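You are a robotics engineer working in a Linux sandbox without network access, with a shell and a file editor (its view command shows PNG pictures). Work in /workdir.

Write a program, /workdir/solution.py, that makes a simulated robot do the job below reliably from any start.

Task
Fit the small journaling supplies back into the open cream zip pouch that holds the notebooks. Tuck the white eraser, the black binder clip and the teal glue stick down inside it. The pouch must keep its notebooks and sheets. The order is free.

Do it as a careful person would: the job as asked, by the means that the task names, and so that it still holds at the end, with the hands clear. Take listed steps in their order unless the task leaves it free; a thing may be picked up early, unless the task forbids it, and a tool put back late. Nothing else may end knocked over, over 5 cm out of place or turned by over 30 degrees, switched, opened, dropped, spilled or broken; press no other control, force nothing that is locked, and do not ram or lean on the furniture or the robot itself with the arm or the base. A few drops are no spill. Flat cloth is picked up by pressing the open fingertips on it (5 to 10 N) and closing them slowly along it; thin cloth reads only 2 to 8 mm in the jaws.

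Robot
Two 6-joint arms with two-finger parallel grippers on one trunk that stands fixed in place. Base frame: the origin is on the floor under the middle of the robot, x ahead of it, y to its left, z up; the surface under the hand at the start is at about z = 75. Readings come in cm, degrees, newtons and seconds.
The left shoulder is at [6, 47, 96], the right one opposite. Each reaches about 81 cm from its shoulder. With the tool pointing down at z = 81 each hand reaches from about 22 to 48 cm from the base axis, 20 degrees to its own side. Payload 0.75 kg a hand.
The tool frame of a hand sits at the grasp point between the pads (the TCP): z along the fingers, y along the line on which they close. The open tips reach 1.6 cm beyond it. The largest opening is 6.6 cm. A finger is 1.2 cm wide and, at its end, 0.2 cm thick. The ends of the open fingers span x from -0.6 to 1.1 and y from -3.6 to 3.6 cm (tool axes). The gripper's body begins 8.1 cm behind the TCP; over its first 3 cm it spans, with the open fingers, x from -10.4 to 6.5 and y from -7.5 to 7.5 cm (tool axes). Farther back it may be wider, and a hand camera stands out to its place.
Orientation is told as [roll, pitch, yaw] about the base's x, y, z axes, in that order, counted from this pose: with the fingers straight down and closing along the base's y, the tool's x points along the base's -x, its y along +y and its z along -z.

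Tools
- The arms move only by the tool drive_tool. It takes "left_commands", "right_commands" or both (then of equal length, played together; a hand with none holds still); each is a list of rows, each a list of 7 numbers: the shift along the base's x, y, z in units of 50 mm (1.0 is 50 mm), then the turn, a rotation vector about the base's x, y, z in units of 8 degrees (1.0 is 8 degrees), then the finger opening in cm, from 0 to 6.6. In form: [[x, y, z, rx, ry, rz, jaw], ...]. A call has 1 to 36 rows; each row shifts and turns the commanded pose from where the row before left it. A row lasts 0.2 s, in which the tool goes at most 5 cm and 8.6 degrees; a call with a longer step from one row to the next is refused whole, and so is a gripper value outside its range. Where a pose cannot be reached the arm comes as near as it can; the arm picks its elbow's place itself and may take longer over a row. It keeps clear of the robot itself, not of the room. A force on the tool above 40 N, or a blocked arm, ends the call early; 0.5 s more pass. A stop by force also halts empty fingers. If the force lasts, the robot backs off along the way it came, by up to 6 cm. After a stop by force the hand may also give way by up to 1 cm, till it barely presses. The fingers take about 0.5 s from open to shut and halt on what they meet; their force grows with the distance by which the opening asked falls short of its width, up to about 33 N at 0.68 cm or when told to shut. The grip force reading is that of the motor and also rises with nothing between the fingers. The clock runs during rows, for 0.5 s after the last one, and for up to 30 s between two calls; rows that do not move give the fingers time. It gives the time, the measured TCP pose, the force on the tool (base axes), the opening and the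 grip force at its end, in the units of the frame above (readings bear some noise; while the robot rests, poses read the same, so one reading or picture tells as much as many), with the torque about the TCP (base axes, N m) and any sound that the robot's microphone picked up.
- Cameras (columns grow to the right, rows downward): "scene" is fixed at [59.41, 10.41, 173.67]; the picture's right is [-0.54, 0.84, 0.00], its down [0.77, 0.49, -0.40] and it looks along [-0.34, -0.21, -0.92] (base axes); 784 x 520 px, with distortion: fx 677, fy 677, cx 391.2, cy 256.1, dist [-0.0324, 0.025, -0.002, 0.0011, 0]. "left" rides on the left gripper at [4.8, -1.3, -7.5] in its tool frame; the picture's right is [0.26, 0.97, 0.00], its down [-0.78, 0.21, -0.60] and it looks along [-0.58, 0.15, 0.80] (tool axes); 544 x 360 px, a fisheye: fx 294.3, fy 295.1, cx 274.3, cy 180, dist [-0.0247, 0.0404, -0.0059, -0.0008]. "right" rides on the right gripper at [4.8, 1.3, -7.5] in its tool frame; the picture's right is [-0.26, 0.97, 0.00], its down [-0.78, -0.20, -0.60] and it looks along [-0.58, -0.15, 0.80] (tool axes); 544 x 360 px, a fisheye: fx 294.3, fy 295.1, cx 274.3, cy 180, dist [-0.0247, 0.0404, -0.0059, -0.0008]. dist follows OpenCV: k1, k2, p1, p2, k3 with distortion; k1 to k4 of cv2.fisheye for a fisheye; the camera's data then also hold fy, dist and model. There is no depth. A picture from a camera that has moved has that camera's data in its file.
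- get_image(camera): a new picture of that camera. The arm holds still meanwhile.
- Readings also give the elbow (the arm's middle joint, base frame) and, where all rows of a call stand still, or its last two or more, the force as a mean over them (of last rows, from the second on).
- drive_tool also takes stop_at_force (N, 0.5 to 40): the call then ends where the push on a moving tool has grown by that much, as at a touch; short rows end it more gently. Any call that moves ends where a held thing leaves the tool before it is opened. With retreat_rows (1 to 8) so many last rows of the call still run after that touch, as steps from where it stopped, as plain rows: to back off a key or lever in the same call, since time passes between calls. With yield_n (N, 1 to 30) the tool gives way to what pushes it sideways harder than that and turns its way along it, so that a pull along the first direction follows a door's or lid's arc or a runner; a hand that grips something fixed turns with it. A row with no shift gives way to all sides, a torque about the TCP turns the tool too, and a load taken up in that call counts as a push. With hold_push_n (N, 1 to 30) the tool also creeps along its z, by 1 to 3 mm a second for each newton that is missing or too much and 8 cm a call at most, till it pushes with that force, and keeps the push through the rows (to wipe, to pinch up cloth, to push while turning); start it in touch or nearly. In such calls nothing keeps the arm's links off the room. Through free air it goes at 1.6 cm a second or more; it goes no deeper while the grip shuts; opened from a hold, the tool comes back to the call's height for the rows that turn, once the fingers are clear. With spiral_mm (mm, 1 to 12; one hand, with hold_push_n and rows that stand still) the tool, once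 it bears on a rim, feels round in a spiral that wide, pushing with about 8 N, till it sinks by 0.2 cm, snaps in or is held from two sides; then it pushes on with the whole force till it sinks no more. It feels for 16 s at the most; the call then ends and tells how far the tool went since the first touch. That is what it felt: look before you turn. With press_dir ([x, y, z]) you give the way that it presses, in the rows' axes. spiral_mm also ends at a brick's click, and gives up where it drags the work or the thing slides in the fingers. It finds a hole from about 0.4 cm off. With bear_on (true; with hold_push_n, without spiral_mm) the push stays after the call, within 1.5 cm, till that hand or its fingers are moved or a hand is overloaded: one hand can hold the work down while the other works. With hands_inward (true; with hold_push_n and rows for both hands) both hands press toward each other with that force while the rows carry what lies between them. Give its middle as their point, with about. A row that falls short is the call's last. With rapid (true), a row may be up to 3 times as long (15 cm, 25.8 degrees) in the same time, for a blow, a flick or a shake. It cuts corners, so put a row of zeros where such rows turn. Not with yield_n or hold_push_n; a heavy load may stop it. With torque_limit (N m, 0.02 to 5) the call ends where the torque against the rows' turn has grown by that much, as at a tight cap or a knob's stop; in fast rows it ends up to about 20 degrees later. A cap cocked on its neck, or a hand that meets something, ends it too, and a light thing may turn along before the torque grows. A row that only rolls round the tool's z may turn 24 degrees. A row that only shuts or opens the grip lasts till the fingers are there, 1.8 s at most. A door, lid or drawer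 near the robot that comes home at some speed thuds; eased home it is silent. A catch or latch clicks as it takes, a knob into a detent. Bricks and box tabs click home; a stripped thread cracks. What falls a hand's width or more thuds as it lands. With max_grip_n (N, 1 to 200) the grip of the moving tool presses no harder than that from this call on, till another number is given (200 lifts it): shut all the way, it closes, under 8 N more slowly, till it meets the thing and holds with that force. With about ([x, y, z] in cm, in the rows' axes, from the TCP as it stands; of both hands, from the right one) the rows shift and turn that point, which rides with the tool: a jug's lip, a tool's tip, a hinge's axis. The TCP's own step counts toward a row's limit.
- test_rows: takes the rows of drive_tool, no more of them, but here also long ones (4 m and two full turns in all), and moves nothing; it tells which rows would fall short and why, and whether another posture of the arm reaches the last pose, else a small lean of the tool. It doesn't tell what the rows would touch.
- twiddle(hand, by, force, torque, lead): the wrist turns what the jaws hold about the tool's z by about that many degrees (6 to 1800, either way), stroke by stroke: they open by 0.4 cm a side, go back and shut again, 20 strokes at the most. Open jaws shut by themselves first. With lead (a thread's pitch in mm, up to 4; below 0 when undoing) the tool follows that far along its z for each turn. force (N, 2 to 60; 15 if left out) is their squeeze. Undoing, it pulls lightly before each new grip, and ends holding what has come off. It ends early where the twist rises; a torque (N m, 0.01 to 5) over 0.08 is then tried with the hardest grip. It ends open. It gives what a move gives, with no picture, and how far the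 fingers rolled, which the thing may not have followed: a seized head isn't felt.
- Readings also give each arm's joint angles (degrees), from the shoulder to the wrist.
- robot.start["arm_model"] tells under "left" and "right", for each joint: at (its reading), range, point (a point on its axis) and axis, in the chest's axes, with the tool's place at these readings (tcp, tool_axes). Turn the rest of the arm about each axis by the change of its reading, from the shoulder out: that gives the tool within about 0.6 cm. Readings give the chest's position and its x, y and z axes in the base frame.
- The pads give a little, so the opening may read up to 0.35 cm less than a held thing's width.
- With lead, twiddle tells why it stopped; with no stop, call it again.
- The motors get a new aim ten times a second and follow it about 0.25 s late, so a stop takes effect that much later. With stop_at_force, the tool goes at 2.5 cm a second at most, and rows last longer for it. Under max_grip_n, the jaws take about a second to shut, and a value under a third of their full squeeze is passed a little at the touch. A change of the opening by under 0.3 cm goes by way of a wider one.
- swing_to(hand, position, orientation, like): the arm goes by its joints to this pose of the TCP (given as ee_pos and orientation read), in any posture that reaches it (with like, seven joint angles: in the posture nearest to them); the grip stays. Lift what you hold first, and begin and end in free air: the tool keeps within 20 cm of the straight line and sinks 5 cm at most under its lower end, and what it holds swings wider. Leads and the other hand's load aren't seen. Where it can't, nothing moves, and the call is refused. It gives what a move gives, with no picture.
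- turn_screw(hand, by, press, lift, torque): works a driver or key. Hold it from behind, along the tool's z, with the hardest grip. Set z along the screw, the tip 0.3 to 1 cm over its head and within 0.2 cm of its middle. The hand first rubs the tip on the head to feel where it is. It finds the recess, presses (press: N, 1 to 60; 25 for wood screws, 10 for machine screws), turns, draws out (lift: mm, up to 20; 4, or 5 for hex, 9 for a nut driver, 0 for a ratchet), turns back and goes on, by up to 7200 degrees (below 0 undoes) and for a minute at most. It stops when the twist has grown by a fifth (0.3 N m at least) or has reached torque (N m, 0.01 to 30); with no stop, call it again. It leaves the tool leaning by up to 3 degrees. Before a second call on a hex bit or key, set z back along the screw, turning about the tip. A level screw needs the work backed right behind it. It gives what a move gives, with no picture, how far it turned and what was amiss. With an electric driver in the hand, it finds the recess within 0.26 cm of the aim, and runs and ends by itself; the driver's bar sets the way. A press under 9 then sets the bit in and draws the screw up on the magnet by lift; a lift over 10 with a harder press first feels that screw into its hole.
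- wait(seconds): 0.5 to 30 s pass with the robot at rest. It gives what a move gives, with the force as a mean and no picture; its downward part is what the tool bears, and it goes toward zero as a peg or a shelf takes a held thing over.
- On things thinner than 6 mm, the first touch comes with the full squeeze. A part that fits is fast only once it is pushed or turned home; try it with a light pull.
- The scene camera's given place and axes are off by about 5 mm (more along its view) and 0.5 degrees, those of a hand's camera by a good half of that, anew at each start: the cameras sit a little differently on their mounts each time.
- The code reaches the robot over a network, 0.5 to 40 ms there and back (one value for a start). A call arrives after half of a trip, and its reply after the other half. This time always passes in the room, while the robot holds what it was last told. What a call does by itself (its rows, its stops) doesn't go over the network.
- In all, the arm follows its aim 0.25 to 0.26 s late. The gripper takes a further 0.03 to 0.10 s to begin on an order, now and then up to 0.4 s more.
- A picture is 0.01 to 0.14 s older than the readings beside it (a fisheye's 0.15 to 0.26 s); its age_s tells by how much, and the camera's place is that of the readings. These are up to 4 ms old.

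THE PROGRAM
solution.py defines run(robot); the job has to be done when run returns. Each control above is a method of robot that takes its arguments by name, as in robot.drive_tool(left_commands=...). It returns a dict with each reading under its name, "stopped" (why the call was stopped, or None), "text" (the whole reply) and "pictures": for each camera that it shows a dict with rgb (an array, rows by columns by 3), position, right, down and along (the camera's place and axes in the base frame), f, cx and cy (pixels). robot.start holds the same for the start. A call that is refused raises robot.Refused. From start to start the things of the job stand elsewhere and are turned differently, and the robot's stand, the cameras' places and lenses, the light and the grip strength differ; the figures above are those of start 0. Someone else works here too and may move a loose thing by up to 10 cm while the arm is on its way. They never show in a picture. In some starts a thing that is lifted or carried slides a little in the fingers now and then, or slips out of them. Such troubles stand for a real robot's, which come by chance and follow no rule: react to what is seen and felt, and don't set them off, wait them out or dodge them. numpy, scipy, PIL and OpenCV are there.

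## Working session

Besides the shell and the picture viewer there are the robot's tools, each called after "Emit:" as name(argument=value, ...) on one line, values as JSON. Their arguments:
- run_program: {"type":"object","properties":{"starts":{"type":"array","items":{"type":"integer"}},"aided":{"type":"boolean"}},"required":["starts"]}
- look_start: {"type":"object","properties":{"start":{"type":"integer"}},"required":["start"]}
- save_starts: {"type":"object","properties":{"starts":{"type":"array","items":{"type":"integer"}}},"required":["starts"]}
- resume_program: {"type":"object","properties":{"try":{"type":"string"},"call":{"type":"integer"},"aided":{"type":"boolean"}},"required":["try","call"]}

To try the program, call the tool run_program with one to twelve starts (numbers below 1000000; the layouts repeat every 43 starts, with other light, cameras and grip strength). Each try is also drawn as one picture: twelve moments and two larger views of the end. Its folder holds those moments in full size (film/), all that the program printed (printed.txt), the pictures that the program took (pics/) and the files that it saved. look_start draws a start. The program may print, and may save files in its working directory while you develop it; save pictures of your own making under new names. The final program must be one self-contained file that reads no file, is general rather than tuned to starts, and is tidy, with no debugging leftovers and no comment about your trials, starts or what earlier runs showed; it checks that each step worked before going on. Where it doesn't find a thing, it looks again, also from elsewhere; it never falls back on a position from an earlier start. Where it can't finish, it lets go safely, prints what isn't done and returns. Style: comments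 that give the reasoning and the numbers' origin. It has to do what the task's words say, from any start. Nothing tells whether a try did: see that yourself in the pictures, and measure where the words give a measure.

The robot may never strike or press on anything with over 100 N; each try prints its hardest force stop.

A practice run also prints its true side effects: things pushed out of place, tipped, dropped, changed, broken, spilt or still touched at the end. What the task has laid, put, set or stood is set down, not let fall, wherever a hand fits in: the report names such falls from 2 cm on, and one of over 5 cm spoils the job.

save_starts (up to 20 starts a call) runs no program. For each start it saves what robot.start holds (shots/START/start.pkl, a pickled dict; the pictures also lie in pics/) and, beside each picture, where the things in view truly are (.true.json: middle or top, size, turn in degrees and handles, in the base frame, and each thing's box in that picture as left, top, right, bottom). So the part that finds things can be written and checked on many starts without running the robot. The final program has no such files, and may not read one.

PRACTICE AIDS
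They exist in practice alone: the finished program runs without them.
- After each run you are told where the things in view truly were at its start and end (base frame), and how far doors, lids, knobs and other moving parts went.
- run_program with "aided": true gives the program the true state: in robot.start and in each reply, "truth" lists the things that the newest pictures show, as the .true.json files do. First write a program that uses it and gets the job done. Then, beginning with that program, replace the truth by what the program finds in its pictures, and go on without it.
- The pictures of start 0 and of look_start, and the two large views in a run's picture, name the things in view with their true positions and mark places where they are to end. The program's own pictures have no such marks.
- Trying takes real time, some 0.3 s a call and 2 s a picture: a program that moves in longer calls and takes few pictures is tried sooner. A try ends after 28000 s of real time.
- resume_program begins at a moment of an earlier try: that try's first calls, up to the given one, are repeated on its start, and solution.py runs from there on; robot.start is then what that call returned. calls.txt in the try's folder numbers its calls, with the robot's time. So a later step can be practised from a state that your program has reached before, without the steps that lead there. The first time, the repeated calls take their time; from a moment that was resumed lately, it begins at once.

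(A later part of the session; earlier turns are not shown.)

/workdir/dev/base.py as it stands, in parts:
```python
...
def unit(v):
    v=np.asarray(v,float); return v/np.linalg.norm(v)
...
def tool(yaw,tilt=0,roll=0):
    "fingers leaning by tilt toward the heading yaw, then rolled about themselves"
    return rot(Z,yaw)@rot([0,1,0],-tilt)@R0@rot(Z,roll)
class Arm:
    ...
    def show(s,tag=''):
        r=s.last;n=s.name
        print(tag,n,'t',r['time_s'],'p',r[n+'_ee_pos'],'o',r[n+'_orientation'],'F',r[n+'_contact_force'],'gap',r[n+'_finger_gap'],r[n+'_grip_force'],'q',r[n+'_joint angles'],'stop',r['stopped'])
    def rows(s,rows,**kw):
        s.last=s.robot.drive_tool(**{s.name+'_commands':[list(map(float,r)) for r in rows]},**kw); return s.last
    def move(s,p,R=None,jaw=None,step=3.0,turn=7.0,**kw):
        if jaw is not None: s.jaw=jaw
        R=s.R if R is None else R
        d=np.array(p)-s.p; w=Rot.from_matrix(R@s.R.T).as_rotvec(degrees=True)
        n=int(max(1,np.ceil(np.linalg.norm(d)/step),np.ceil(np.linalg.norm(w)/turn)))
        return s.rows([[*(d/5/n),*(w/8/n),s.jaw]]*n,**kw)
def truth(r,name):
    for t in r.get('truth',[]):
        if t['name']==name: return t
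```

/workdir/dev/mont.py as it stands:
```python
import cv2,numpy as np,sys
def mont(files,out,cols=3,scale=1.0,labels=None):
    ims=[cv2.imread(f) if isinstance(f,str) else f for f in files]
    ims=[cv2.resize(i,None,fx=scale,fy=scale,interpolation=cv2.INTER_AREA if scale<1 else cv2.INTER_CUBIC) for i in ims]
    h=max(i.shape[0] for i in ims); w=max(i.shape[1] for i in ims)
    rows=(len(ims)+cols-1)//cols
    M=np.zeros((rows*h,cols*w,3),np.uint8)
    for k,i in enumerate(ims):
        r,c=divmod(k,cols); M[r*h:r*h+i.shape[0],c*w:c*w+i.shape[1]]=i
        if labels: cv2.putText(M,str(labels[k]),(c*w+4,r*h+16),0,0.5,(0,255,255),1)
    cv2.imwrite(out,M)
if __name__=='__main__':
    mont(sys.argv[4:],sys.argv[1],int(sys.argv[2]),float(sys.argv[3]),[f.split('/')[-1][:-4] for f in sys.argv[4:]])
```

View /workdir/view/m.png

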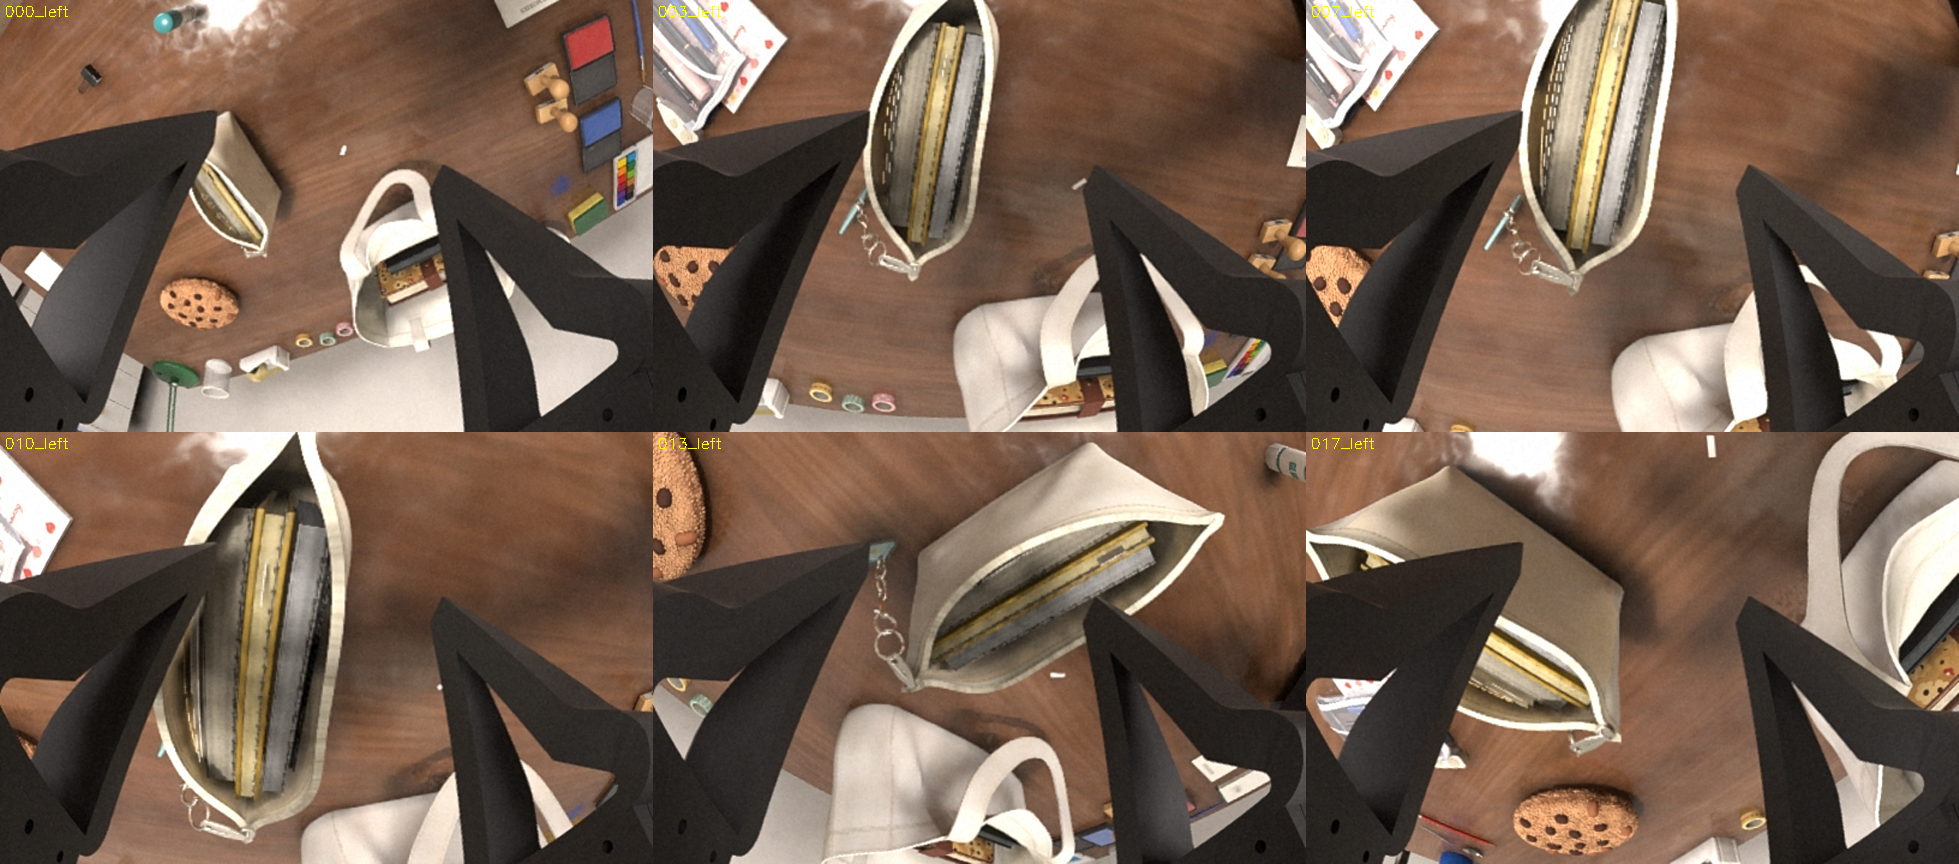

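```bash
cd /workdir; cat > dev/cam.py <<'E'
import numpy as np, cv2, json, pickle
class Cam:
    def __init__(s,pic):
        s.rgb=pic.get('rgb'); s.c=np.array(pic['position'],float)
        M=np.array([pic['right'],pic['down'],pic['along']],float); U,_,V=np.linalg.svd(M); s.M=U@V
        s.f=np.array([pic['f'],pic.get('fy',pic['f'])]); s.pp=np.array([pic['cx'],pic['cy']]); s.k=np.array(pic['dist'],float); s.fish=pic['model']=='fisheye'
    def px(s,P):
        q=(np.asarray(P,float)-s.c)@s.M.T; k=s.k
        if s.fish:
            r=np.hypot(q[...,0],q[...,1])+1e-9; t=np.arctan2(r,q[...,2]); t2=t*t
            d=t*(1+t2*(k[0]+t2*(k[1]+t2*(k[2]+t2*k[3]))))
            xy=q[...,:2]*(d/r)[...,None]
        else:
            x=q[...,0]/q[...,2];y=q[...,1]/q[...,2];r2=x*x+y*y;g=1+r2*(k[0]+r2*(k[1]+r2*k[4]))
            xy=np.stack([x*g+2*k[2]*x*y+k[3]*(r2+2*x*x),y*g+k[2]*(r2+2*y*y)+2*k[3]*x*y],-1)
        return xy*s.f+s.pp
    def ray(s,uv):
        uv=np.asarray(uv,float); sh=uv.shape[:-1]; K=np.array([[s.f[0],0,s.pp[0]],[0,s.f[1],s.pp[1]],[0,0,1]])
        n=(cv2.fisheye.undistortPoints if s.fish else cv2.undistortPoints)(uv.reshape(-1,1,2),K,s.k).reshape(-1,2)
        d=np.c_[n,np.ones(len(n))]@s.M; d/=np.linalg.norm(d,axis=1)[:,None]
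        return d.reshape(*sh,3)
    def on_z(s,uv,z):
        d=s.ray(uv); return s.c+d*((z-s.c[2])/d[...,2])[...,None]
def load(path):
    p=json.load(open(path+'.json')); p['rgb']=cv2.imread(path+'.png')[...,::-1].copy(); return Cam(p)
def truths(s):
    th={}
    for c in ('scene','left','right'):
        for t in json.load(open(f'shots/{s}/pics/000_{c}.true.json'))['things']: th.setdefault(t['name'],t)
    return th
def pframe(p):
    k=np.array(p['corners']); c=np.array(p['centre'],float)*[1,1,0]
    d=(k[0]-k[1]+k[3]-k[2])*[1,1,0]; d/=np.linalg.norm(d); return c,d,np.cross([0,0,1.],d)
def ortho(cam,o,u,v,z,ur=(-14,14),vr=(-6,6),res=0.03):
    U,V=np.meshgrid(np.arange(ur[0],ur[1],res),np.arange(vr[1],vr[0],-res))
    P=o*[1,1,0]+U[...,None]*u+V[...,None]*v+[0,0,z]
    m=cam.px(P).astype(np.float32)
    im=cv2.remap(cam.rgb,m[...,0],m[...,1],cv2.INTER_CUBIC)[...,::-1].copy()
    return im
def grid(im,ur,vr,res):
    for a in range(int(ur[0]),int(ur[1])):
        for b in range(int(vr[0]),int(vr[1])):
            cv2.circle(im,(int((a-ur[0])/res),int((vr[1]-b)/res)),2 if (a%5 or b%5) else 4,(0,0,255) if a and b else (255,0,0),-1)
    return im
E
python3 -c "
import sys; sys.path.insert(0,'dev')
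from cam import *; from mont import mont
ims=[];lab=[]
for s in (0,6,13,15,31,39):
    c=load(f'shots/{s}/pics/000_scene'); o,u,v=pframe(truths(s)['canvas zip pouch'])
    ims.append(grid(ortho(c,o,u,v,87.6),(-14,14),(-6,6),0.03)); lab.append(s)
o,u,v=pframe(truths(35)['canvas zip pouch'])
for n in ('010','013'):
    c=load(f'runs/005_start35/pics/{n}_left'); ims.append(grid(ortho(c,o,u,v,87.6),(-14,14),(-6,6),0.03)); lab.append(n)
mont(ims,'view/m.png',2,1,lab)
"
```

```text
(no output)
```

View /workdir/view/m.png

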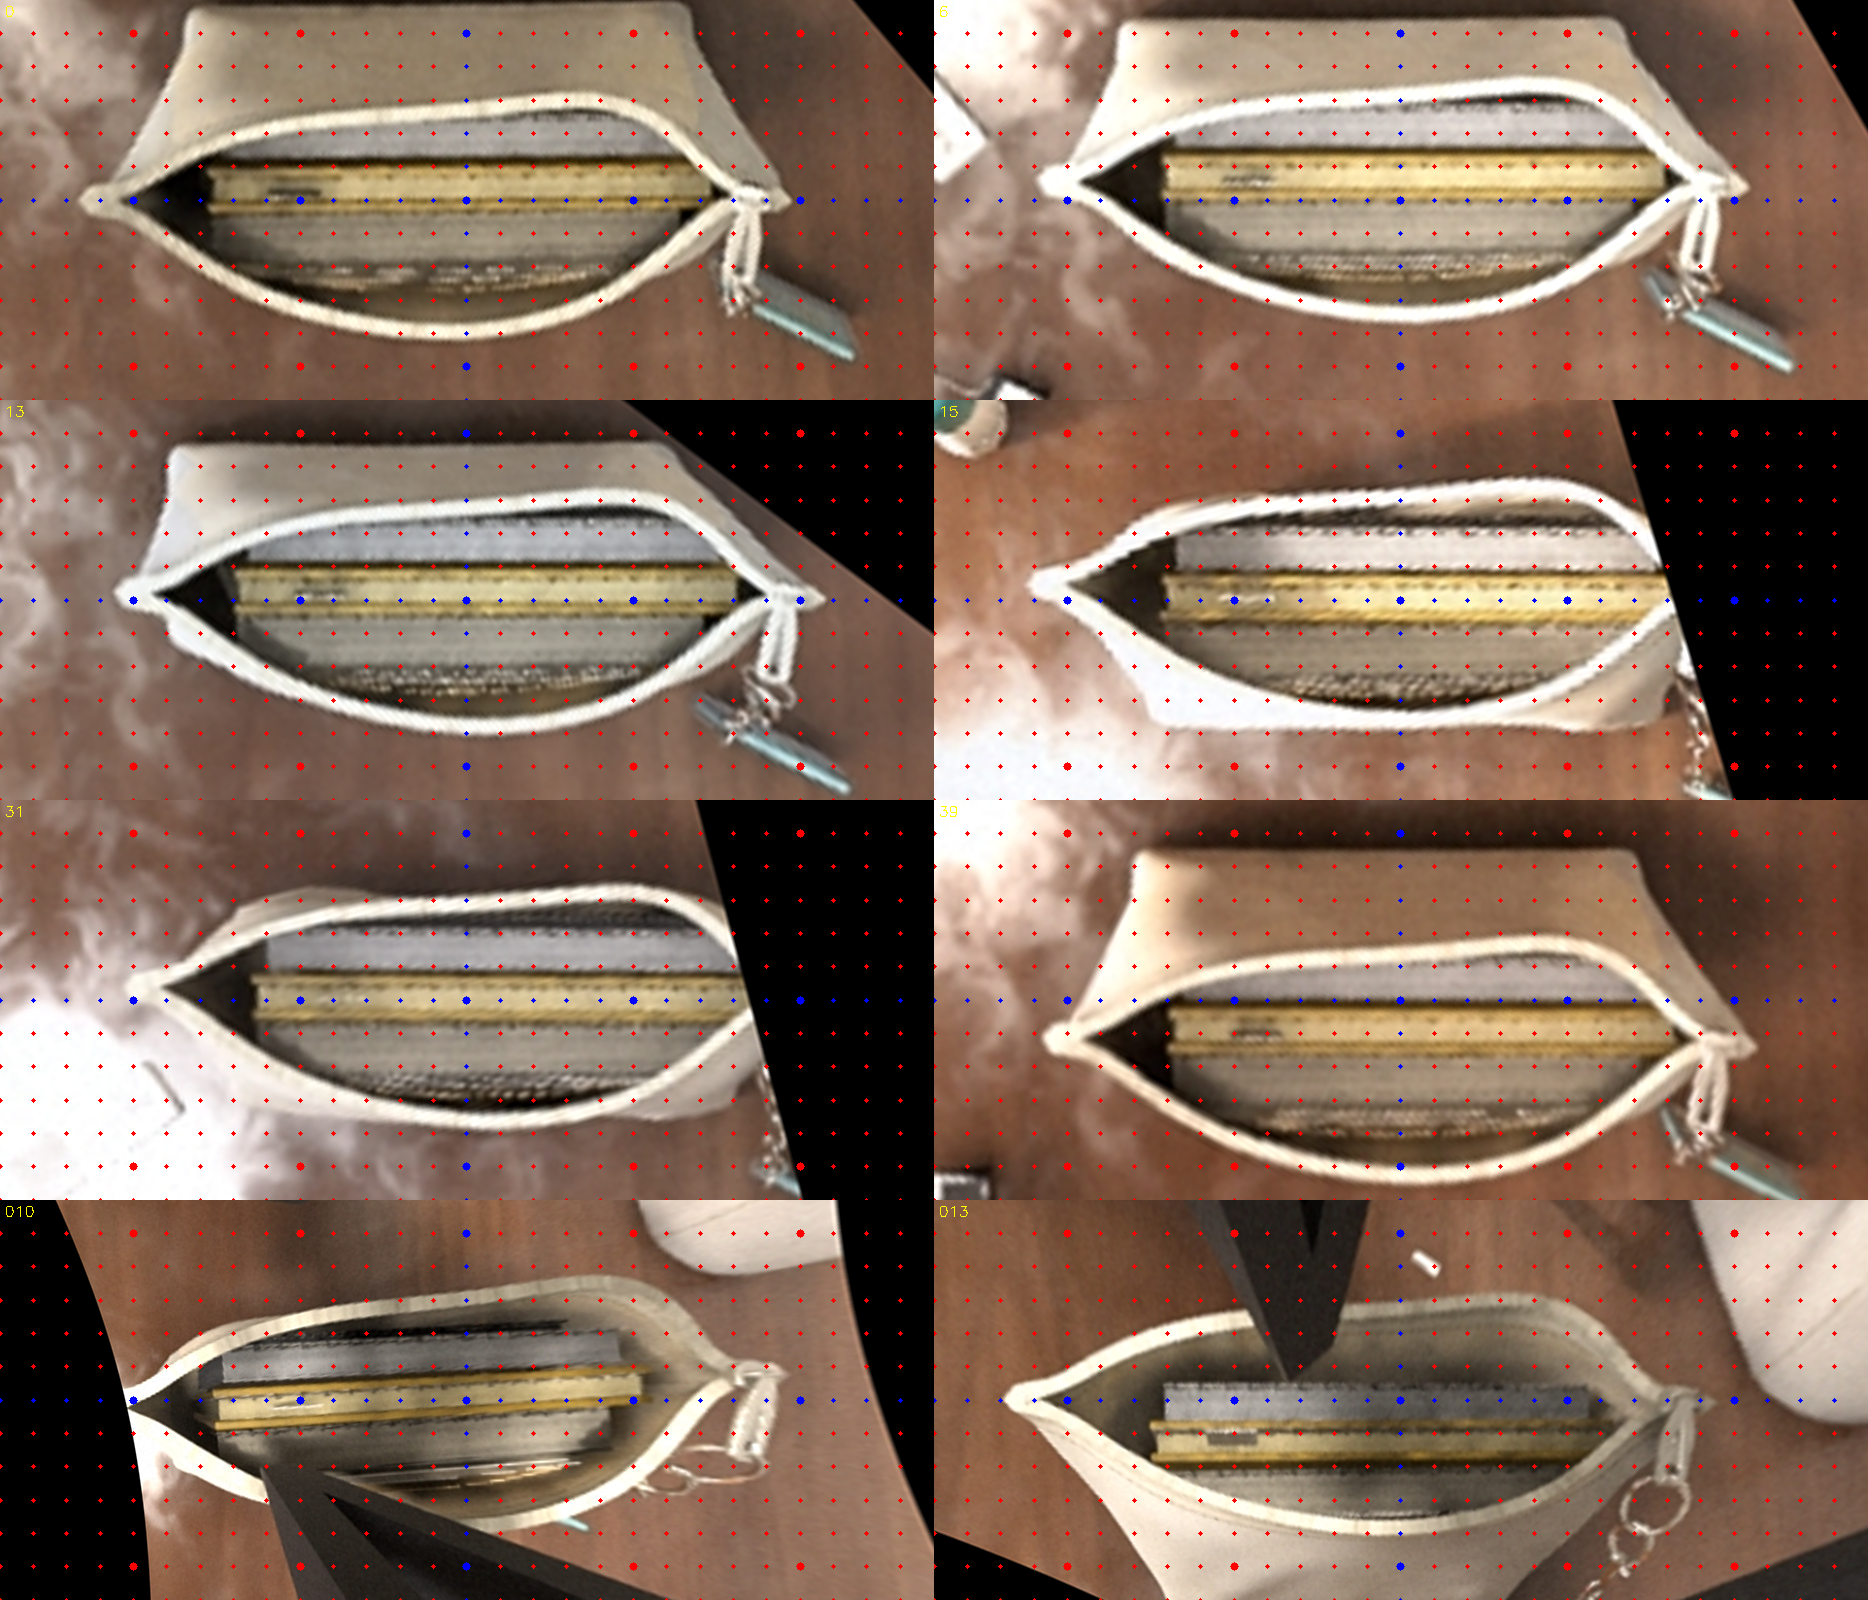

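```bash
cd /workdir; cat dev/base.py > solution.py; cat >> solution.py <<'E'
def run(robot):
    L=Arm(robot,'left')
    G=truth(robot.start,'glue stick'); g=np.array(G['centre'])
    R=tool(-20,0)
    p=g+[0,0,14]
    L.move(p,R); print('want',p); L.show()
    for d in ([0,0,0],[0,0,-1],[0,0,-1],[0,0,0],[0,0,.3],[0,0,.3],[0,0,.3],[0,0,.3],[0,0,.3],[0,0,-.3],[0,0,-.3],[0,0,-.3],[0,0,-.3],[.3,0,0],[.3,0,0],[.3,0,0],[-.3,0,0],[-.3,0,0],[-.3,0,0],[0,.3,0],[0,.3,0],[0,.3,0],[0,-.3,0],[0,-.3,0],[0,-.3,0]):
        a=L.p; L.rows([[*(np.array(d)/5),0,0,0,6.6]]); print(d,(L.p-a).round(2),L.last['left_orientation'],L.last['left_contact_force'])
    robot.get_image(camera='left')
    for z in (8,5,3.6):
        for k in range(2):
            L.move(g+[0,0,z],R); L.show(f'z{z}')
        robot.get_image(camera='left')
    L.rows([[0,0,0,0,0,0,0]]); L.jaw=0; L.show('shut')
    r=robot.get_image(camera='left'); print(truth(r,'glue stick')); print(r.keys())
    L.move(L.p+[0,0,15],R); L.show('up')
    r=robot.get_image(camera='left'); print(truth(r,'glue stick'))
    P=truth(robot.start,'canvas zip pouch'); c=np.array(P['centre']); k=np.array(P['corners']); u=unit((k[0]-k[1])*[1,1,0]); v=np.cross(Z,u); yaw=np.degrees(np.arctan2(u[1],u[0]))
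    t=c-8.4*u+0.3*v; t[2]=87.8+4.85+1.5
    R=tool(yaw,0)
    L.move([t[0],t[1],100],R); L.show('over')
    for k in range(4):
        r=robot.get_image(camera='left'); G=truth(r,'glue stick'); print(G,t)
        L.move(L.p+t-G['centre'],R); L.show()
    r=robot.get_image(camera='left'); G=truth(r,'glue stick'); print(G,t)
    robot.get_image(camera='scene')
E
```

```text
(no output)
```

Emit:
run_program(starts=[35], aided=true)

```text
start 35: the program ran to its end; ended at 34 s after 51 calls; force stops 0; side effects: glue stick is still touched; picture: runs/006_start35/film.png
truly, at the start (base frame, cm): glue stick middle [35.6, 26.0, 79.8], turned 131.0 degrees; canvas zip pouch middle [58.4, 36.5, 80.8]; eraser middle [29.8, 5.7, 75.6], turned -100.0 degrees; binder clip middle [47.2, 9.2, 75.8], turned -132.0 degrees; zip pull middle [66.3, 41.0, 87.7], turned to -5.5 degrees (shut 0.0, open 25.0)
truly, at the end (base frame, cm): glue stick middle [51.4, 31.7, 93.9], turned -170.0 degrees; canvas zip pouch middle [58.4, 36.5, 80.8]; eraser middle [29.8, 5.7, 75.6], turned -100.0 degrees; binder clip middle [47.2, 9.2, 75.8], turned -132.0 degrees; yellow notebook cover middle [58.5, 37.4, 80.7], turned to 0.0 degrees (shut 0.0, open 180.0); grey notebook cover middle [58.9, 36.0, 80.3], turned to -0.0 degrees (shut 0.0, open 180.0); yellow notebook middle [58.9, 36.9, 80.8], turned 127.0 degrees; grey notebook middle [59.4, 35.4, 80.2], turned 128.0 degrees; white memo book cover middle [57.5, 38.6, 80.4], turned to -0.0 degrees (shut 0.0, open 180.0); white memo book middle [57.9, 38.1, 80.3], turned -45.0 degrees; black sticker album cover middle [57.1, 39.0, 80.0], turned to -0.0 degrees (shut 0.0, open 180.0); zip pull middle [66.3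, 41.0, 87.7], turned to -5.5 degrees (shut 0.0, open 25.0); pouch zip slider middle [65.6, 42.3, 87.5], turned -147.0 degrees; key ring middle [67.1, 39.9, 86.8], turned to -3.5 degrees (shut 0.0, open 120.0); lobster clasp middle [67.9, 39.2, 84.7], turned to -1.4 degrees (shut 0.0, open 110.0); acrylic charm middle [71.6, 38.3, 77.0], turned to -6.6 degrees (shut 0.0, open 120.0)
truly, parts that move: zip pull turns from 0 (shut) to 25 (open) degrees: -5.5 at the start, -5.5 to -5.5 on the way, -5.5 at the end; white memo book cover turns from 0 (shut) to 180 (open) degrees: -0 at the start, -0 to -0 on the way, -0 at the end; black sticker album cover turns from 0 (shut) to 180 (open) degrees: -0 at the start, -0 to -0 on the way, -0 at the end; grey notebook cover turns from 0 (shut) to 180 (open) degrees: -0 at the start, -0 to -0 on the way, -0 at the end; yellow notebook cover turns from 0 (shut) to 180 (open) degrees: 0 at the start, 0 to 0 on the way, 0 at the end; key ring turns from 0 (shut) to 120 (open) degrees: -3.5 at the start, -3.5 to -3.5 on the way, -3.5 at the end; lobster clasp turns from 0 (shut) to 110 (open) degrees: -1.4 at the start, -1.4 to -1.4 on the way, -1.4 at the end; pink sticker book cover turns from 0 (shut) to 180 (open) degrees: -0 at the start, -0 to -0 on the way, -0 at the end
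] stop None
z3.6 left t 24.7 p [35.59, 26.01, 83.54] o [-0.1, 0.0, -19.5] F [1.9, -0.7, 6.1] gap 6.6 0.0 q [35.3, 15.5, 0.0, 115.9, 0.1, 48.7, 15.7] stop None
z3.6 left t 25.4 p [35.67, 26.02, 83.36] o [0.3, -0.3, -20.1] F [3.9, -0.5, 6.5] gap 6.6 0.0 q [35.5, 15.7, 0.0, 115.9, -0.5, 48.2, 15.6] stop None
shut left t 26.5 p [35.66, 26.04, 83.33] o [0.3, -0.3, -20.1] F [0.2, 1.2, 6.8] gap 2.32 32.8 q [35.5, 15.7, 0.0, 115.9, -0.5, 48.2, 15.7] stop None
{'name': 'glue stick', 'centre': [35.6, 25.9, 79.9], 'size': [2.5, 2.4, 9.7], 'yaw': 131.0, 'tilt': 1, 'foot_top_z': [75.0, 84.8]}
dict_keys(['stopped', 'text', 'taken', 'truth', 'pictures'])
up left t 28.1 p [35.39, 26.15, 96.56] o [0.9, 2.5, -20.1] F [-1.0, 0.5, -10.8] gap 2.32 32.5 q [35.4, 4.5, 0.0, 102.8, -0.2, 75.4, 15.3] stop None
{'name': 'glue stick', 'centre': [35.3, 26.3, 93.1], 'size': [2.5, 2.4, 9.7], 'yaw': 133.0, 'tilt': 3, 'foot_top_z': [88.2, 98.1]}
over left t 30.4 p [51.4, 31.43, 100.95] o [-0.1, -1.7, 36.5] F [-21.7, 6.8, -8.6] gap 2.32 33.3 q [19.5, 24.0, 0.0, 66.2, -1.3, 88.8, 56.0] stop None
{'name': 'glue stick', 'centre': [51.4, 31.3, 97.5], 'size': [2.5, 2.4, 9.7], 'yaw': -170.0, 'tilt': 3, 'foot_top_z': [92.6, 102.5]} [51.51706455 31.67556225 94.15      ]
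 left t 31.4 p [51.76, 31.77, 98.27] o [-0.5, -0.8, 37.3] F [4.6, -3.2, 6.4] gap 2.32 33.1 q [18.5, 25.0, 0.0, 69.7, -0.3, 84.6, 55.8] stop None
{'name': 'glue stick', 'centre': [51.8, 31.6, 94.8], 'size': [2.5, 2.4, 9.7], 'yaw': -170.0, 'tilt': 2, 'foot_top_z': [89.9, 99.7]} [51.51706455 31.67556225 94.15      ]
 left t 32.1 p [51.62, 31.82, 97.59] o [0.0, 0.0, 37.3] F [0.8, -0.4, 4.2] gap 2.32 33.0 q [18.4, 25.4, 0.0, 70.4, 0.0, 84.3, 55.7] stop None
{'name': 'glue stick', 'centre': [51.6, 31.6, 94.1], 'size': [2.5, 2.4, 9.7], 'yaw': -169.0, 'tilt': 2, 'foot_top_z': [89.3, 99.0]} [51.51706455 31.67556225 94.15      ]
 left t 32.8 p [51.48, 31.95, 97.32] o [0.4, 0.3, 37.3] F [7.2, -2.5, 5.4] gap 2.32 32.8 q [18.3, 25.4, 0.0, 70.8, 0.0, 84.3, 55.6] stop None
{'name': 'glue stick', 'centre': [51.4, 31.8, 93.9], 'size': [2.5, 2.4, 9.7], 'yaw': -170.0, 'tilt': 1, 'foot_top_z': [89.0, 98.8]} [51.51706455 31.67556225 94.15      ]
 left t 33.6 p [51.46, 31.92, 97.3] o [0.4, 0.4, 37.0] F [-9.1, 2.8, -1.6] gap 2.32 33.5 q [18.3, 25.4, 0.0, 70.9, 0.1, 84.3, 55.2] stop None
{'name': 'glue stick', 'centre': [51.4, 31.7, 93.9], 'size': [2.5, 2.4, 9.7], 'yaw': -170.0, 'tilt': 1, 'foot_top_z': [89.0, 98.8]} [51.51706455 31.67556225 94.15      ]
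```

```bash
cd /workdir; d=$(ls -d runs/*|tail -1); cat $d/printed.txt | cut -c1-230;  python3 dev/mont.py view/m.png 4 0.9 $(ls $d/pics/*left.png | tail -n +2); tail -3 $d/calls.txt
```

```text
want [35.6 26.  93.8]
 left t 2.6 p [35.42, 26.14, 94.28] o [0.0, -0.5, -19.8] F [3.2, -1.7, 7.0] gap 6.6 0.1 q [35.4, 4.1, 0.0, 107.9, -0.1, 67.5, 15.7] stop None
[0, 0, 0] [ 0.01 -0.06 -0.12] [0.0, -0.5, -19.8] [1.6, -1.0, 6.8]
[0, 0, -1] [ 0.   -0.02 -0.91] [0.0, -0.5, -19.8] [3.0, -1.6, 7.2]
[0, 0, -1] [ 0.01 -0.01 -1.04] [0.0, -0.5, -19.9] [3.3, -1.8, 8.0]
[0, 0, 0] [-0.01  0.   -0.04] [0.0, -0.5, -19.9] [3.1, -0.9, 7.2]
[0, 0, 0.3] [-0.02  0.01 -0.01] [0.0, -0.5, -19.9] [0.1, -0.2, 1.8]
[0, 0, 0.3] [-0.13  0.09 -0.01] [0.1, 0.0, -20.0] [-2.8, 2.7, -2.3]
[0, 0, 0.3] [-0.11  0.09  0.02] [0.2, 0.4, -19.9] [-4.6, 3.0, -3.6]
[0, 0, 0.3] [-0.12  0.1   0.04] [0.4, 0.9, -19.9] [-6.5, 5.7, -7.0]
[0, 0, 0.3] [ 0.   -0.03  0.2 ] [0.4, 1.1, -19.9] [-5.5, 3.7, -8.2]
[0, 0, -0.3] [ 0.04 -0.03  0.02] [0.4, 0.9, -19.9] [-1.4, 0.8, -1.1]
[0, 0, -0.3] [ 0.16 -0.09 -0.03] [0.3, 0.4, -19.9] [3.6, -2.5, 1.8]
[0, 0, -0.3] [ 0.1  -0.1   0.02] [0.1, 0.0, -19.9] [4.0, -2.7, 5.6]
[0, 0, -0.3] [ 0.08 -0.08 -0.11] [0.0, -0.4, -19.9] [3.6, -3.8, 5.7]
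[0.3, 0, 0] [ 0.03  0.08 -0.12] [0.1, -0.2, -19.9] [-5.6, 2.3, 1.9]
[0.3, 0, 0] [ 0.12  0.14 -0.18] [0.1, 0.0, -19.9] [-13.4, 8.1, -2.2]
[0.3, 0, 0] [ 0.25 -0.03 -0.02] [0.1, 0.0, -20.0] [-13.9, 7.7, -3.0]
[-0.3, 0, 0] [0.01 0.   0.01] [0.1, 0.0, -20.0] [-5.8, 4.6, -0.9]
[-0.3, 0, 0] [-0.05 -0.06 -0.03] [0.1, 0.0, -20.0] [7.6, -4.4, 1.8]
[-0.3, 0, 0] [-0.29  0.01 -0.19] [0.2, 0.4, -20.0] [9.2, -5.9, 2.8]
[0, 0.3, 0] [-0.2   0.16 -0.26] [0.3, 0.7, -20.0] [10.8, -8.9, 1.8]
[0, 0.3, 0] [-0.06  0.29 -0.16] [0.4, 1.0, -20.0] [12.7, -10.4, 0.9]
[0, 0.3, 0] [ 0.03  0.32 -0.1 ] [0.5, 1.2, -20.0] [13.1, -9.5, -0.2]
[0, -0.3, 0] [-0.05 -0.06  0.  ] [0.5, 1.2, -20.0] [9.1, -4.6, -2.7]
[0, -0.3, 0] [-0.1  -0.14  0.01] [0.5, 1.2, -20.0] [-0.5, 2.6, -5.5]
[0, -0.3, 0] [-0.11 -0.23  0.03] [0.5, 1.1, -19.9] [-5.6, 4.8, -6.2]
z8 left t 21.5 p [36.0, 25.57, 88.99] o [-0.5, -1.6, -19.9] F [2.7, -3.0, 7.0] gap 6.6 0.1 q [35.5, 9.3, 0.0, 112.2, 0.1, 56.9, 15.5] stop None
z8 left t 22.3 p [35.62, 25.95, 87.85] o [-0.2, -0.5, -20.5] F [2.4, -2.2, 6.2] gap 6.6 0.1 q [35.4, 10.2, 0.0, 113.5, 0.1, 55.8, 14.8] stop None
z5 left t 23.2 p [35.56, 26.02, 84.75] o [0.0, 0.2, -20.3] F [2.9, -2.7, 6.3] gap 6.6 0.1 q [35.3, 14.1, 0.0, 115.1, 0.1, 51.1, 15.0] stop None
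z5 left t 23.9 p [35.59, 26.03, 84.68] o [0.0, 0.2, -19.6] F [2.5, -2.4, 6.1] gap 6.6 0.1 q [35.3, 14.2, 0.0, 115.1, 0.1, 50.9, 15.6] stop None
z3.6 left t 24.7 p [35.59, 26.01, 83.54] o [-0.1, 0.0, -19.5] F [1.9, -0.7, 6.1] gap 6.6 0.0 q [35.3, 15.5, 0.0, 115.9, 0.1, 48.7, 15.7] stop None
z3.6 left t 25.4 p [35.67, 26.02, 83.36] o [0.3, -0.3, -20.1] F [3.9, -0.5, 6.5] gap 6.6 0.0 q [35.5, 15.7, 0.0, 115.9, -0.5, 48.2, 15.6] stop None
shut left t 26.5 p [35.66, 26.04, 83.33] o [0.3, -0.3, -20.1] F [0.2, 1.2, 6.8] gap 2.32 32.8 q [35.5, 15.7, 0.0, 115.9, -0.5, 48.2, 15.7] stop None
{'name': 'glue stick', 'centre': [35.6, 25.9, 79.9], 'size': [2.5, 2.4, 9.7], 'yaw': 131.0, 'tilt': 1, 'foot_top_z': [75.0, 84.8]}
dict_keys(['stopped', 'text', 'taken', 'truth', 'pictures'])
up left t 28.1 p [35.39, 26.15, 96.56] o [0.9, 2.5, -20.1] F [-1.0, 0.5, -10.8] gap 2.32 32.5 q [35.4, 4.5, 0.0, 102.8, -0.2, 75.4, 15.3] stop None
{'name': 'glue stick', 'centre': [35.3, 26.3, 93.1], 'size': [2.5, 2.4, 9.7], 'yaw': 133.0, 'tilt': 3, 'foot_top_z': [88.2, 98.1]}
over left t 30.4 p [51.4, 31.43, 100.95] o [-0.1, -1.7, 36.5] F [-21.7, 6.8, -8.6] gap 2.32 33.3 q [19.5, 24.0, 0.0, 66.2, -1.3, 88.8, 56.0] stop None
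{'name': 'glue stick', 'centre': [51.4, 31.3, 97.5], 'size': [2.5, 2.4, 9.7], 'yaw': -170.0, 'tilt': 3, 'foot_top_z': [92.6, 102.5]} [51.51706455 31.67556225 94.15      ]
 left t 31.4 p [51.76, 31.77, 98.27] o [-0.5, -0.8, 37.3] F [4.6, -3.2, 6.4] gap 2.32 33.1 q [18.5, 25.0, 0.0, 69.7, -0.3, 84.6, 55.8] stop None
{'name': 'glue stick', 'centre': [51.8, 31.6, 94.8], 'size': [2.5, 2.4, 9.7], 'yaw': -170.0, 'tilt': 2, 'foot_top_z': [89.9, 99.7]} [51.51706455 31.67556225 94.15      ]
 left t 32.1 p [51.62, 31.82, 97.59] o [0.0, 0.0, 37.3] F [0.8, -0.4, 4.2] gap 2.32 33.0 q [18.4, 25.4, 0.0, 70.4, 0.0, 84.3, 55.7] stop None
{'name': 'glue stick', 'centre': [51.6, 31.6, 94.1], 'size': [2.5, 2.4, 9.7], 'yaw': -169.0, 'tilt': 2, 'foot_top_z': [89.3, 99.0]} [51.51706455 31.67556225 94.15      ]
 left t 32.8 p [51.48, 31.95, 97.32] o [0.4, 0.3, 37.3] F [7.2, -2.5, 5.4] gap 2.32 32.8 q [18.3, 25.4, 0.0, 70.8, 0.0, 84.3, 55.6] stop None
{'name': 'glue stick', 'centre': [51.4, 31.8, 93.9], 'size': [2.5, 2.4, 9.7], 'yaw': -170.0, 'tilt': 1, 'foot_top_z': [89.0, 98.8]} [51.51706455 31.67556225 94.15      ]
 left t 33.6 p [51.46, 31.92, 97.3] o [0.4, 0.4, 37.0] F [-9.1, 2.8, -1.6] gap 2.32 33.5 q [18.3, 25.4, 0.0, 70.9, 0.1, 84.3, 55.2] stop None
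{'name': 'glue stick', 'centre': [51.4, 31.7, 93.9], 'size': [2.5, 2.4, 9.7], 'yaw': -170.0, 'tilt': 1, 'foot_top_z': [89.0, 98.8]} [51.51706455 31.67556225 94.15      ]
49 33.6 s drive_tool
50 33.6 s get_image
51 33.6 s get_image
```

View /workdir/view/m.png

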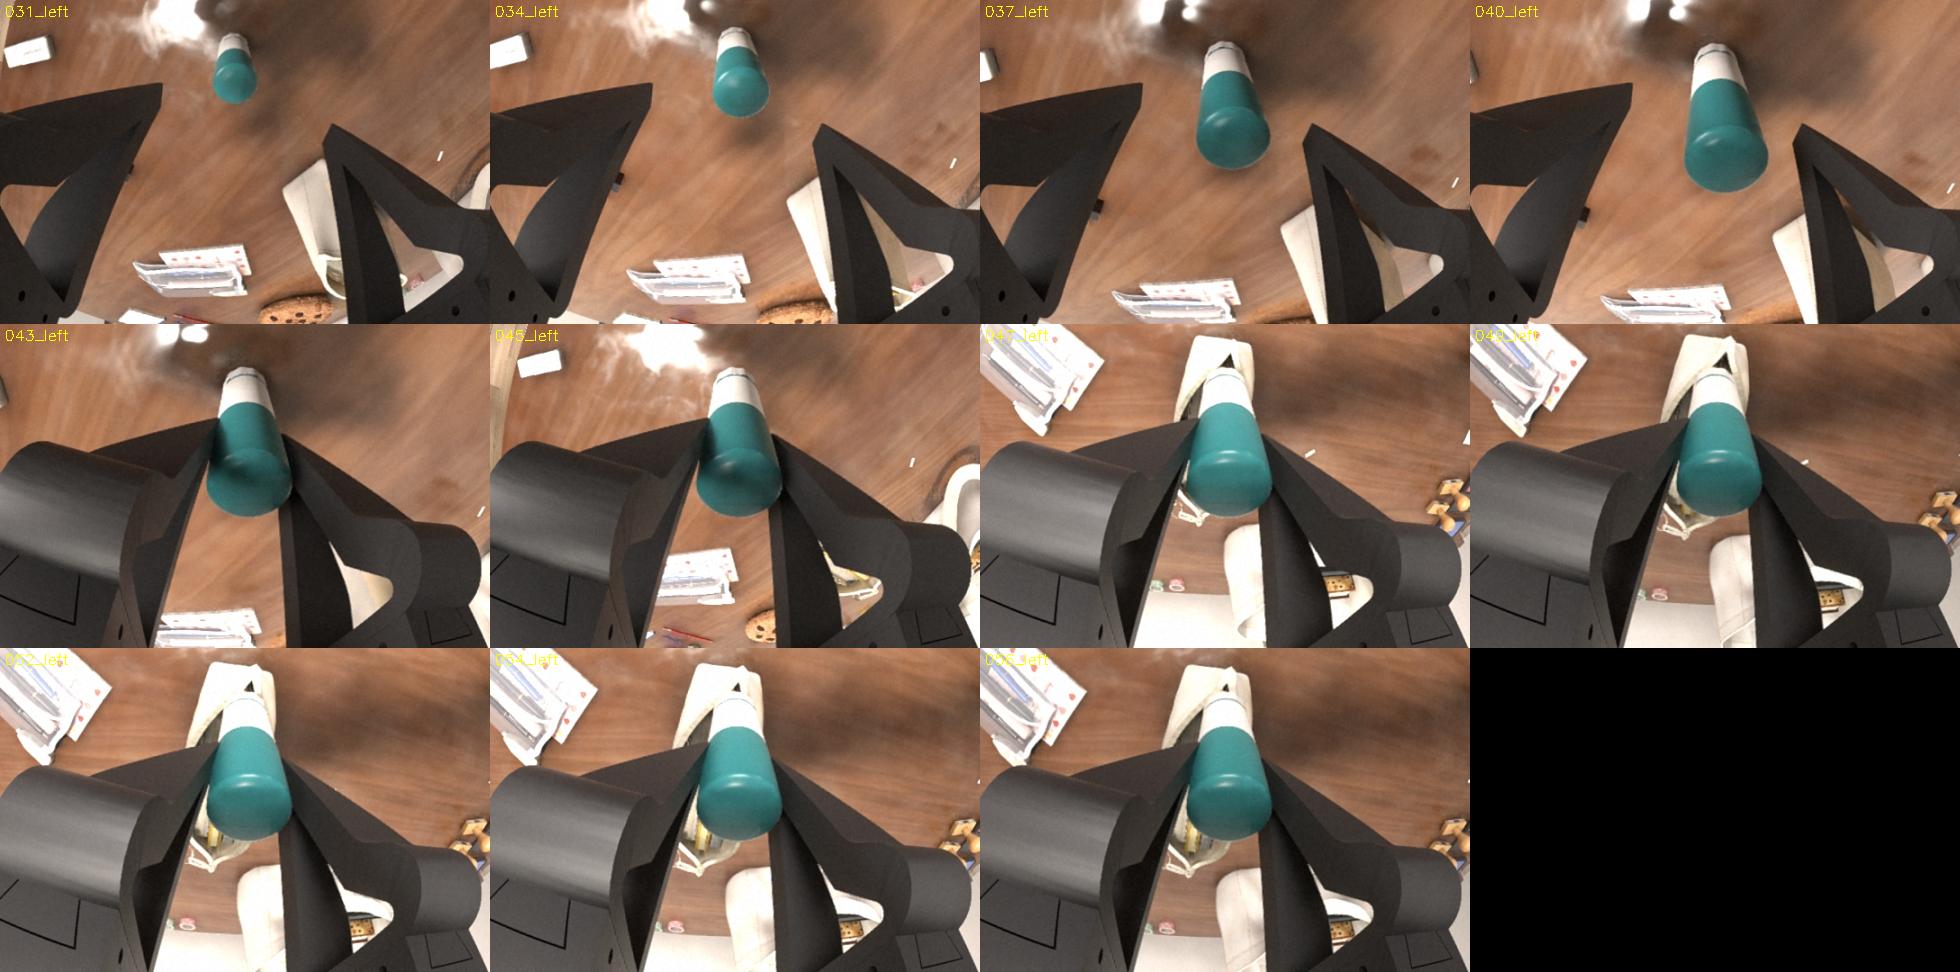

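```bash
cd /workdir; cat dev/base.py > solution.py; cat >> solution.py <<'E'
def brief(r):
    out=''
    for n in ('glue stick','canvas zip pouch','yellow notebook','grey notebook','white memo book'):
        t=truth(r,n)
        if t: out+=f" {n[:6]} {t['centre']} {t.get('tilt','')} {t.get('top_z',t.get('foot_top_z'))}"
    print(out)
def run(robot):
    r=robot.drive_tool(left_commands=[[0,0,0,0,0,0,0]]); robot.start=r
    L=Arm(robot,'left'); L.jaw=0
    Rr=Arm(robot,'right')
    for k in range(11):
        L.rows([[0,0,-.1,0,0,0,0]]*2); L.show()
        r=robot.get_image(camera='scene'); brief(r)
        if k%2: r=robot.get_image(camera='left'); brief(r)
    L.rows([[0,0,0,0,0,0,3]]*3); L.show()
    L.rows([[0,0,.4,0,0,0,3]]*5); L.show()
    brief(robot.get_image(camera='left')); brief(robot.get_image(camera='scene'))
E
```

```text
(no output)
```

Emit:
resume_program(try="runs/006_start35", call=51, aided=true)

```text
start 35: the program ran to its end; ended at 48 s after 32 calls; force stops 0; side effects: none; picture: runs/007_start35/film.png
truly, at the start (base frame, cm): glue stick middle [35.6, 26.0, 79.8], turned 131.0 degrees; canvas zip pouch middle [58.4, 36.5, 80.8]; eraser middle [29.8, 5.7, 75.6], turned -100.0 degrees; binder clip middle [47.2, 9.2, 75.8], turned -132.0 degrees; zip pull middle [66.3, 41.0, 87.7], turned to -5.5 degrees (shut 0.0, open 25.0)
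truly, at the end (base frame, cm): glue stick middle [44.0, 31.6, 76.3], turned 112.0 degrees; canvas zip pouch middle [60.7, 37.8, 80.7]; eraser middle [29.8, 5.7, 75.6], turned -100.0 degrees; binder clip middle [47.2, 9.2, 75.8], turned -132.0 degrees; sticker sheet middle [61.9, 35.5, 80.7], its own corners [[57.4, 31.8, 75.1], [66.6, 38.9, 75.1], [66.4, 39.2, 86.2], [57.3, 32.0, 86.2]], 9% lying open; sticker sheet middle [61.8, 35.6, 80.5], its own corners [[57.1, 31.8, 75.1], [66.7, 39.3, 75.1], [66.6, 39.4, 85.9], [57.0, 31.9, 85.9]], 9% lying open; yellow notebook cover middle [60.9, 38.6, 80.7], turned to 0.0 degrees (shut 0.0, open 180.0); grey notebook cover middle [61.4, 37.3, 80.3], turned to 0.0 degrees (shut 0.0, open 180.0); yellow notebook middle [61.3, 38.0, 80.8], turned 136.0 degrees; white memo book cover middle [59.9, 39.8, 80.4], turned to -0.0 degrees (shut 0.0, open 180.0); grey notebook middle [61.9, 36.6, 80.2], turned 128.0 degrees; white memo book middle [60.3, 39.2, 80.3], turned -52.0 degrees; black sticker album cover middle [59.5, 40.1, 80.0], turned to -0.0 degrees (shut 0.0, open 180.0); black sticker album middle [59.7, 39.9, 79.9], turned -52.0 degrees; pouch zip slider middle [67.9, 43.5, 87.4], turned -142.0 degrees; zip pull middle [68.5, 42.6, 86.8], turned to 25.0 degrees (shut 0.0, open 25.0)
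truly, parts that move: zip pull turns from 0 (shut) to 25 (open) degrees: -5.5 at the start, -10.6 to 25 on the way, 25 at the end; white memo book cover turns from 0 (shut) to 180 (open) degrees: -0 at the start, -0 to -0 on the way, -0 at the end; black sticker album cover turns from 0 (shut) to 180 (open) degrees: -0 at the start, -0 to -0 on the way, -0 at the end; grey notebook cover turns from 0 (shut) to 180 (open) degrees: -0 at the start, -0 to -0 on the way, 0 at the end; yellow notebook cover turns from 0 (shut) to 180 (open) degrees: 0 at the start, 0 to 0 on the way, 0 at the end; key ring turns from 0 (shut) to 120 (open) degrees: -3.5 at the start, -12.7 to 8.7 on the way, -11.8 at the end; lobster clasp turns from 0 (shut) to 110 (open) degrees: -1.4 at the start, -9 to -1.4 on the way, -9 at the end; acrylic charm turns from 0 (shut) to 120 (open) degrees: -6.9 at the start, -77.5 to -6.9 on the way, -77.1 at the end
e  [58.1, 37.8, 80.3] 86 [75.1, 85.5]
 left t 42.0 p [51.97, 30.97, 93.0] o [-3.9, -1.7, 36.6] F [0.3, -3.7, 32.9] gap 2.35 32.2 q [18.9, 25.3, 0.0, 79.4, 0.9, 71.1, 55.1] stop None
 glue s [51.9, 30.7, 90.6] 8 [85.5, 95.6] canvas [58.7, 36.2, 80.5]  87.8 yellow [59.4, 36.5, 80.8] 86 [75.0, 86.5] grey n [59.7, 35.0, 80.3] 86 [75.1, 85.5] white  [58.3, 37.6, 80.3] 84 [75.1, 85.5]
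 glue s [51.9, 30.7, 90.6] 8 [85.5, 95.6] canvas [58.7, 36.2, 80.5]  87.8 yellow [59.4, 36.5, 80.8] 86 [75.0, 86.5] grey n [59.8, 35.0, 80.3] 86 [75.1, 85.5] white  [58.3, 37.6, 80.3] 84 [75.1, 85.5]
 left t 43.0 p [51.53, 31.6, 89.06] o [-0.8, 0.1, 36.9] F [4.2, -2.4, 4.5] gap 2.32 33.1 q [18.5, 28.9, 0.0, 81.3, 0.6, 69.2, 55.1] stop None
 glue s [51.7, 31.5, 87.1] 33 [82.1, 92.0] canvas [60.6, 37.7, 80.2]  87.5 yellow [61.3, 38.1, 80.8] 91 [75.1, 86.5] grey n [61.8, 36.7, 80.2] 91 [75.1, 85.4] white  [60.3, 39.3, 80.3] 89 [75.1, 85.5]
 left t 43.9 p [51.53, 31.66, 87.98] o [-0.7, 0.2, 36.9] F [3.4, -3.6, 6.9] gap 2.32 33.2 q [18.4, 29.7, 0.0, 82.2, 0.6, 67.7, 55.0] stop None
 glue s [51.7, 31.6, 86.0] 33 [81.1, 91.0] canvas [60.6, 37.7, 80.2]  87.4 yellow [61.4, 38.1, 80.8] 90 [75.1, 86.5] grey n [61.9, 36.6, 80.2] 90 [75.1, 85.4] white  [60.3, 39.2, 80.3] 88 [75.1, 85.5]
 glue s [51.7, 31.6, 86.0] 33 [81.1, 91.0] canvas [60.6, 37.7, 80.2]  87.4 yellow [61.4, 38.1, 80.8] 90 [75.1, 86.5] grey n [61.9, 36.6, 80.2] 90 [75.1, 85.4] white  [60.3, 39.2, 80.3] 88 [75.1, 85.5]
 left t 44.9 p [51.47, 31.68, 87.06] o [-0.7, 0.1, 36.9] F [4.3, -1.9, 6.9] gap 2.32 32.9 q [18.4, 30.2, 0.0, 83.1, 0.6, 66.1, 55.0] stop None
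 glue s [51.7, 31.6, 85.1] 33 [80.1, 90.1] canvas [60.6, 37.6, 80.1]  87.3 yellow [61.4, 38.1, 80.8] 90 [75.1, 86.5] grey n [61.9, 36.6, 80.2] 90 [75.1, 85.4] white  [60.3, 39.2, 80.3] 88 [75.1, 85.5]
 left t 46.3 p [51.45, 31.84, 86.76] o [-0.4, 0.1, 36.8] F [1.2, -1.7, 5.6] gap 3.01 0.1 q [18.3, 30.5, 0.0, 83.2, 0.4, 66.1, 54.8] stop None
 left t 47.8 p [51.37, 31.97, 94.45] o [1.8, 1.6, 36.8] F [-2.4, 0.6, -9.3] gap 3.01 0.1 q [18.2, 27.5, 0.0, 73.1, 0.4, 81.9, 54.8] stop None
 glue s [44.0, 31.6, 76.3] 90 [74.9, 77.6] canvas [60.7, 37.8, 80.7]  87.8 yellow [61.3, 38.0, 80.8] 90 [75.1, 86.5] grey n [61.9, 36.6, 80.2] 90 [75.1, 85.4] white  [60.3, 39.2, 80.3] 89 [75.1, 85.5]
 glue s [44.0, 31.6, 76.3] 90 [74.9, 77.6] canvas [60.7, 37.8, 80.7]  87.8 yellow [61.3, 38.0, 80.8] 90 [75.1, 86.5] grey n [61.9, 36.6, 80.2] 90 [75.1, 85.4] white  [60.3, 39.2, 80.3] 89 [75.1, 85.5]
```

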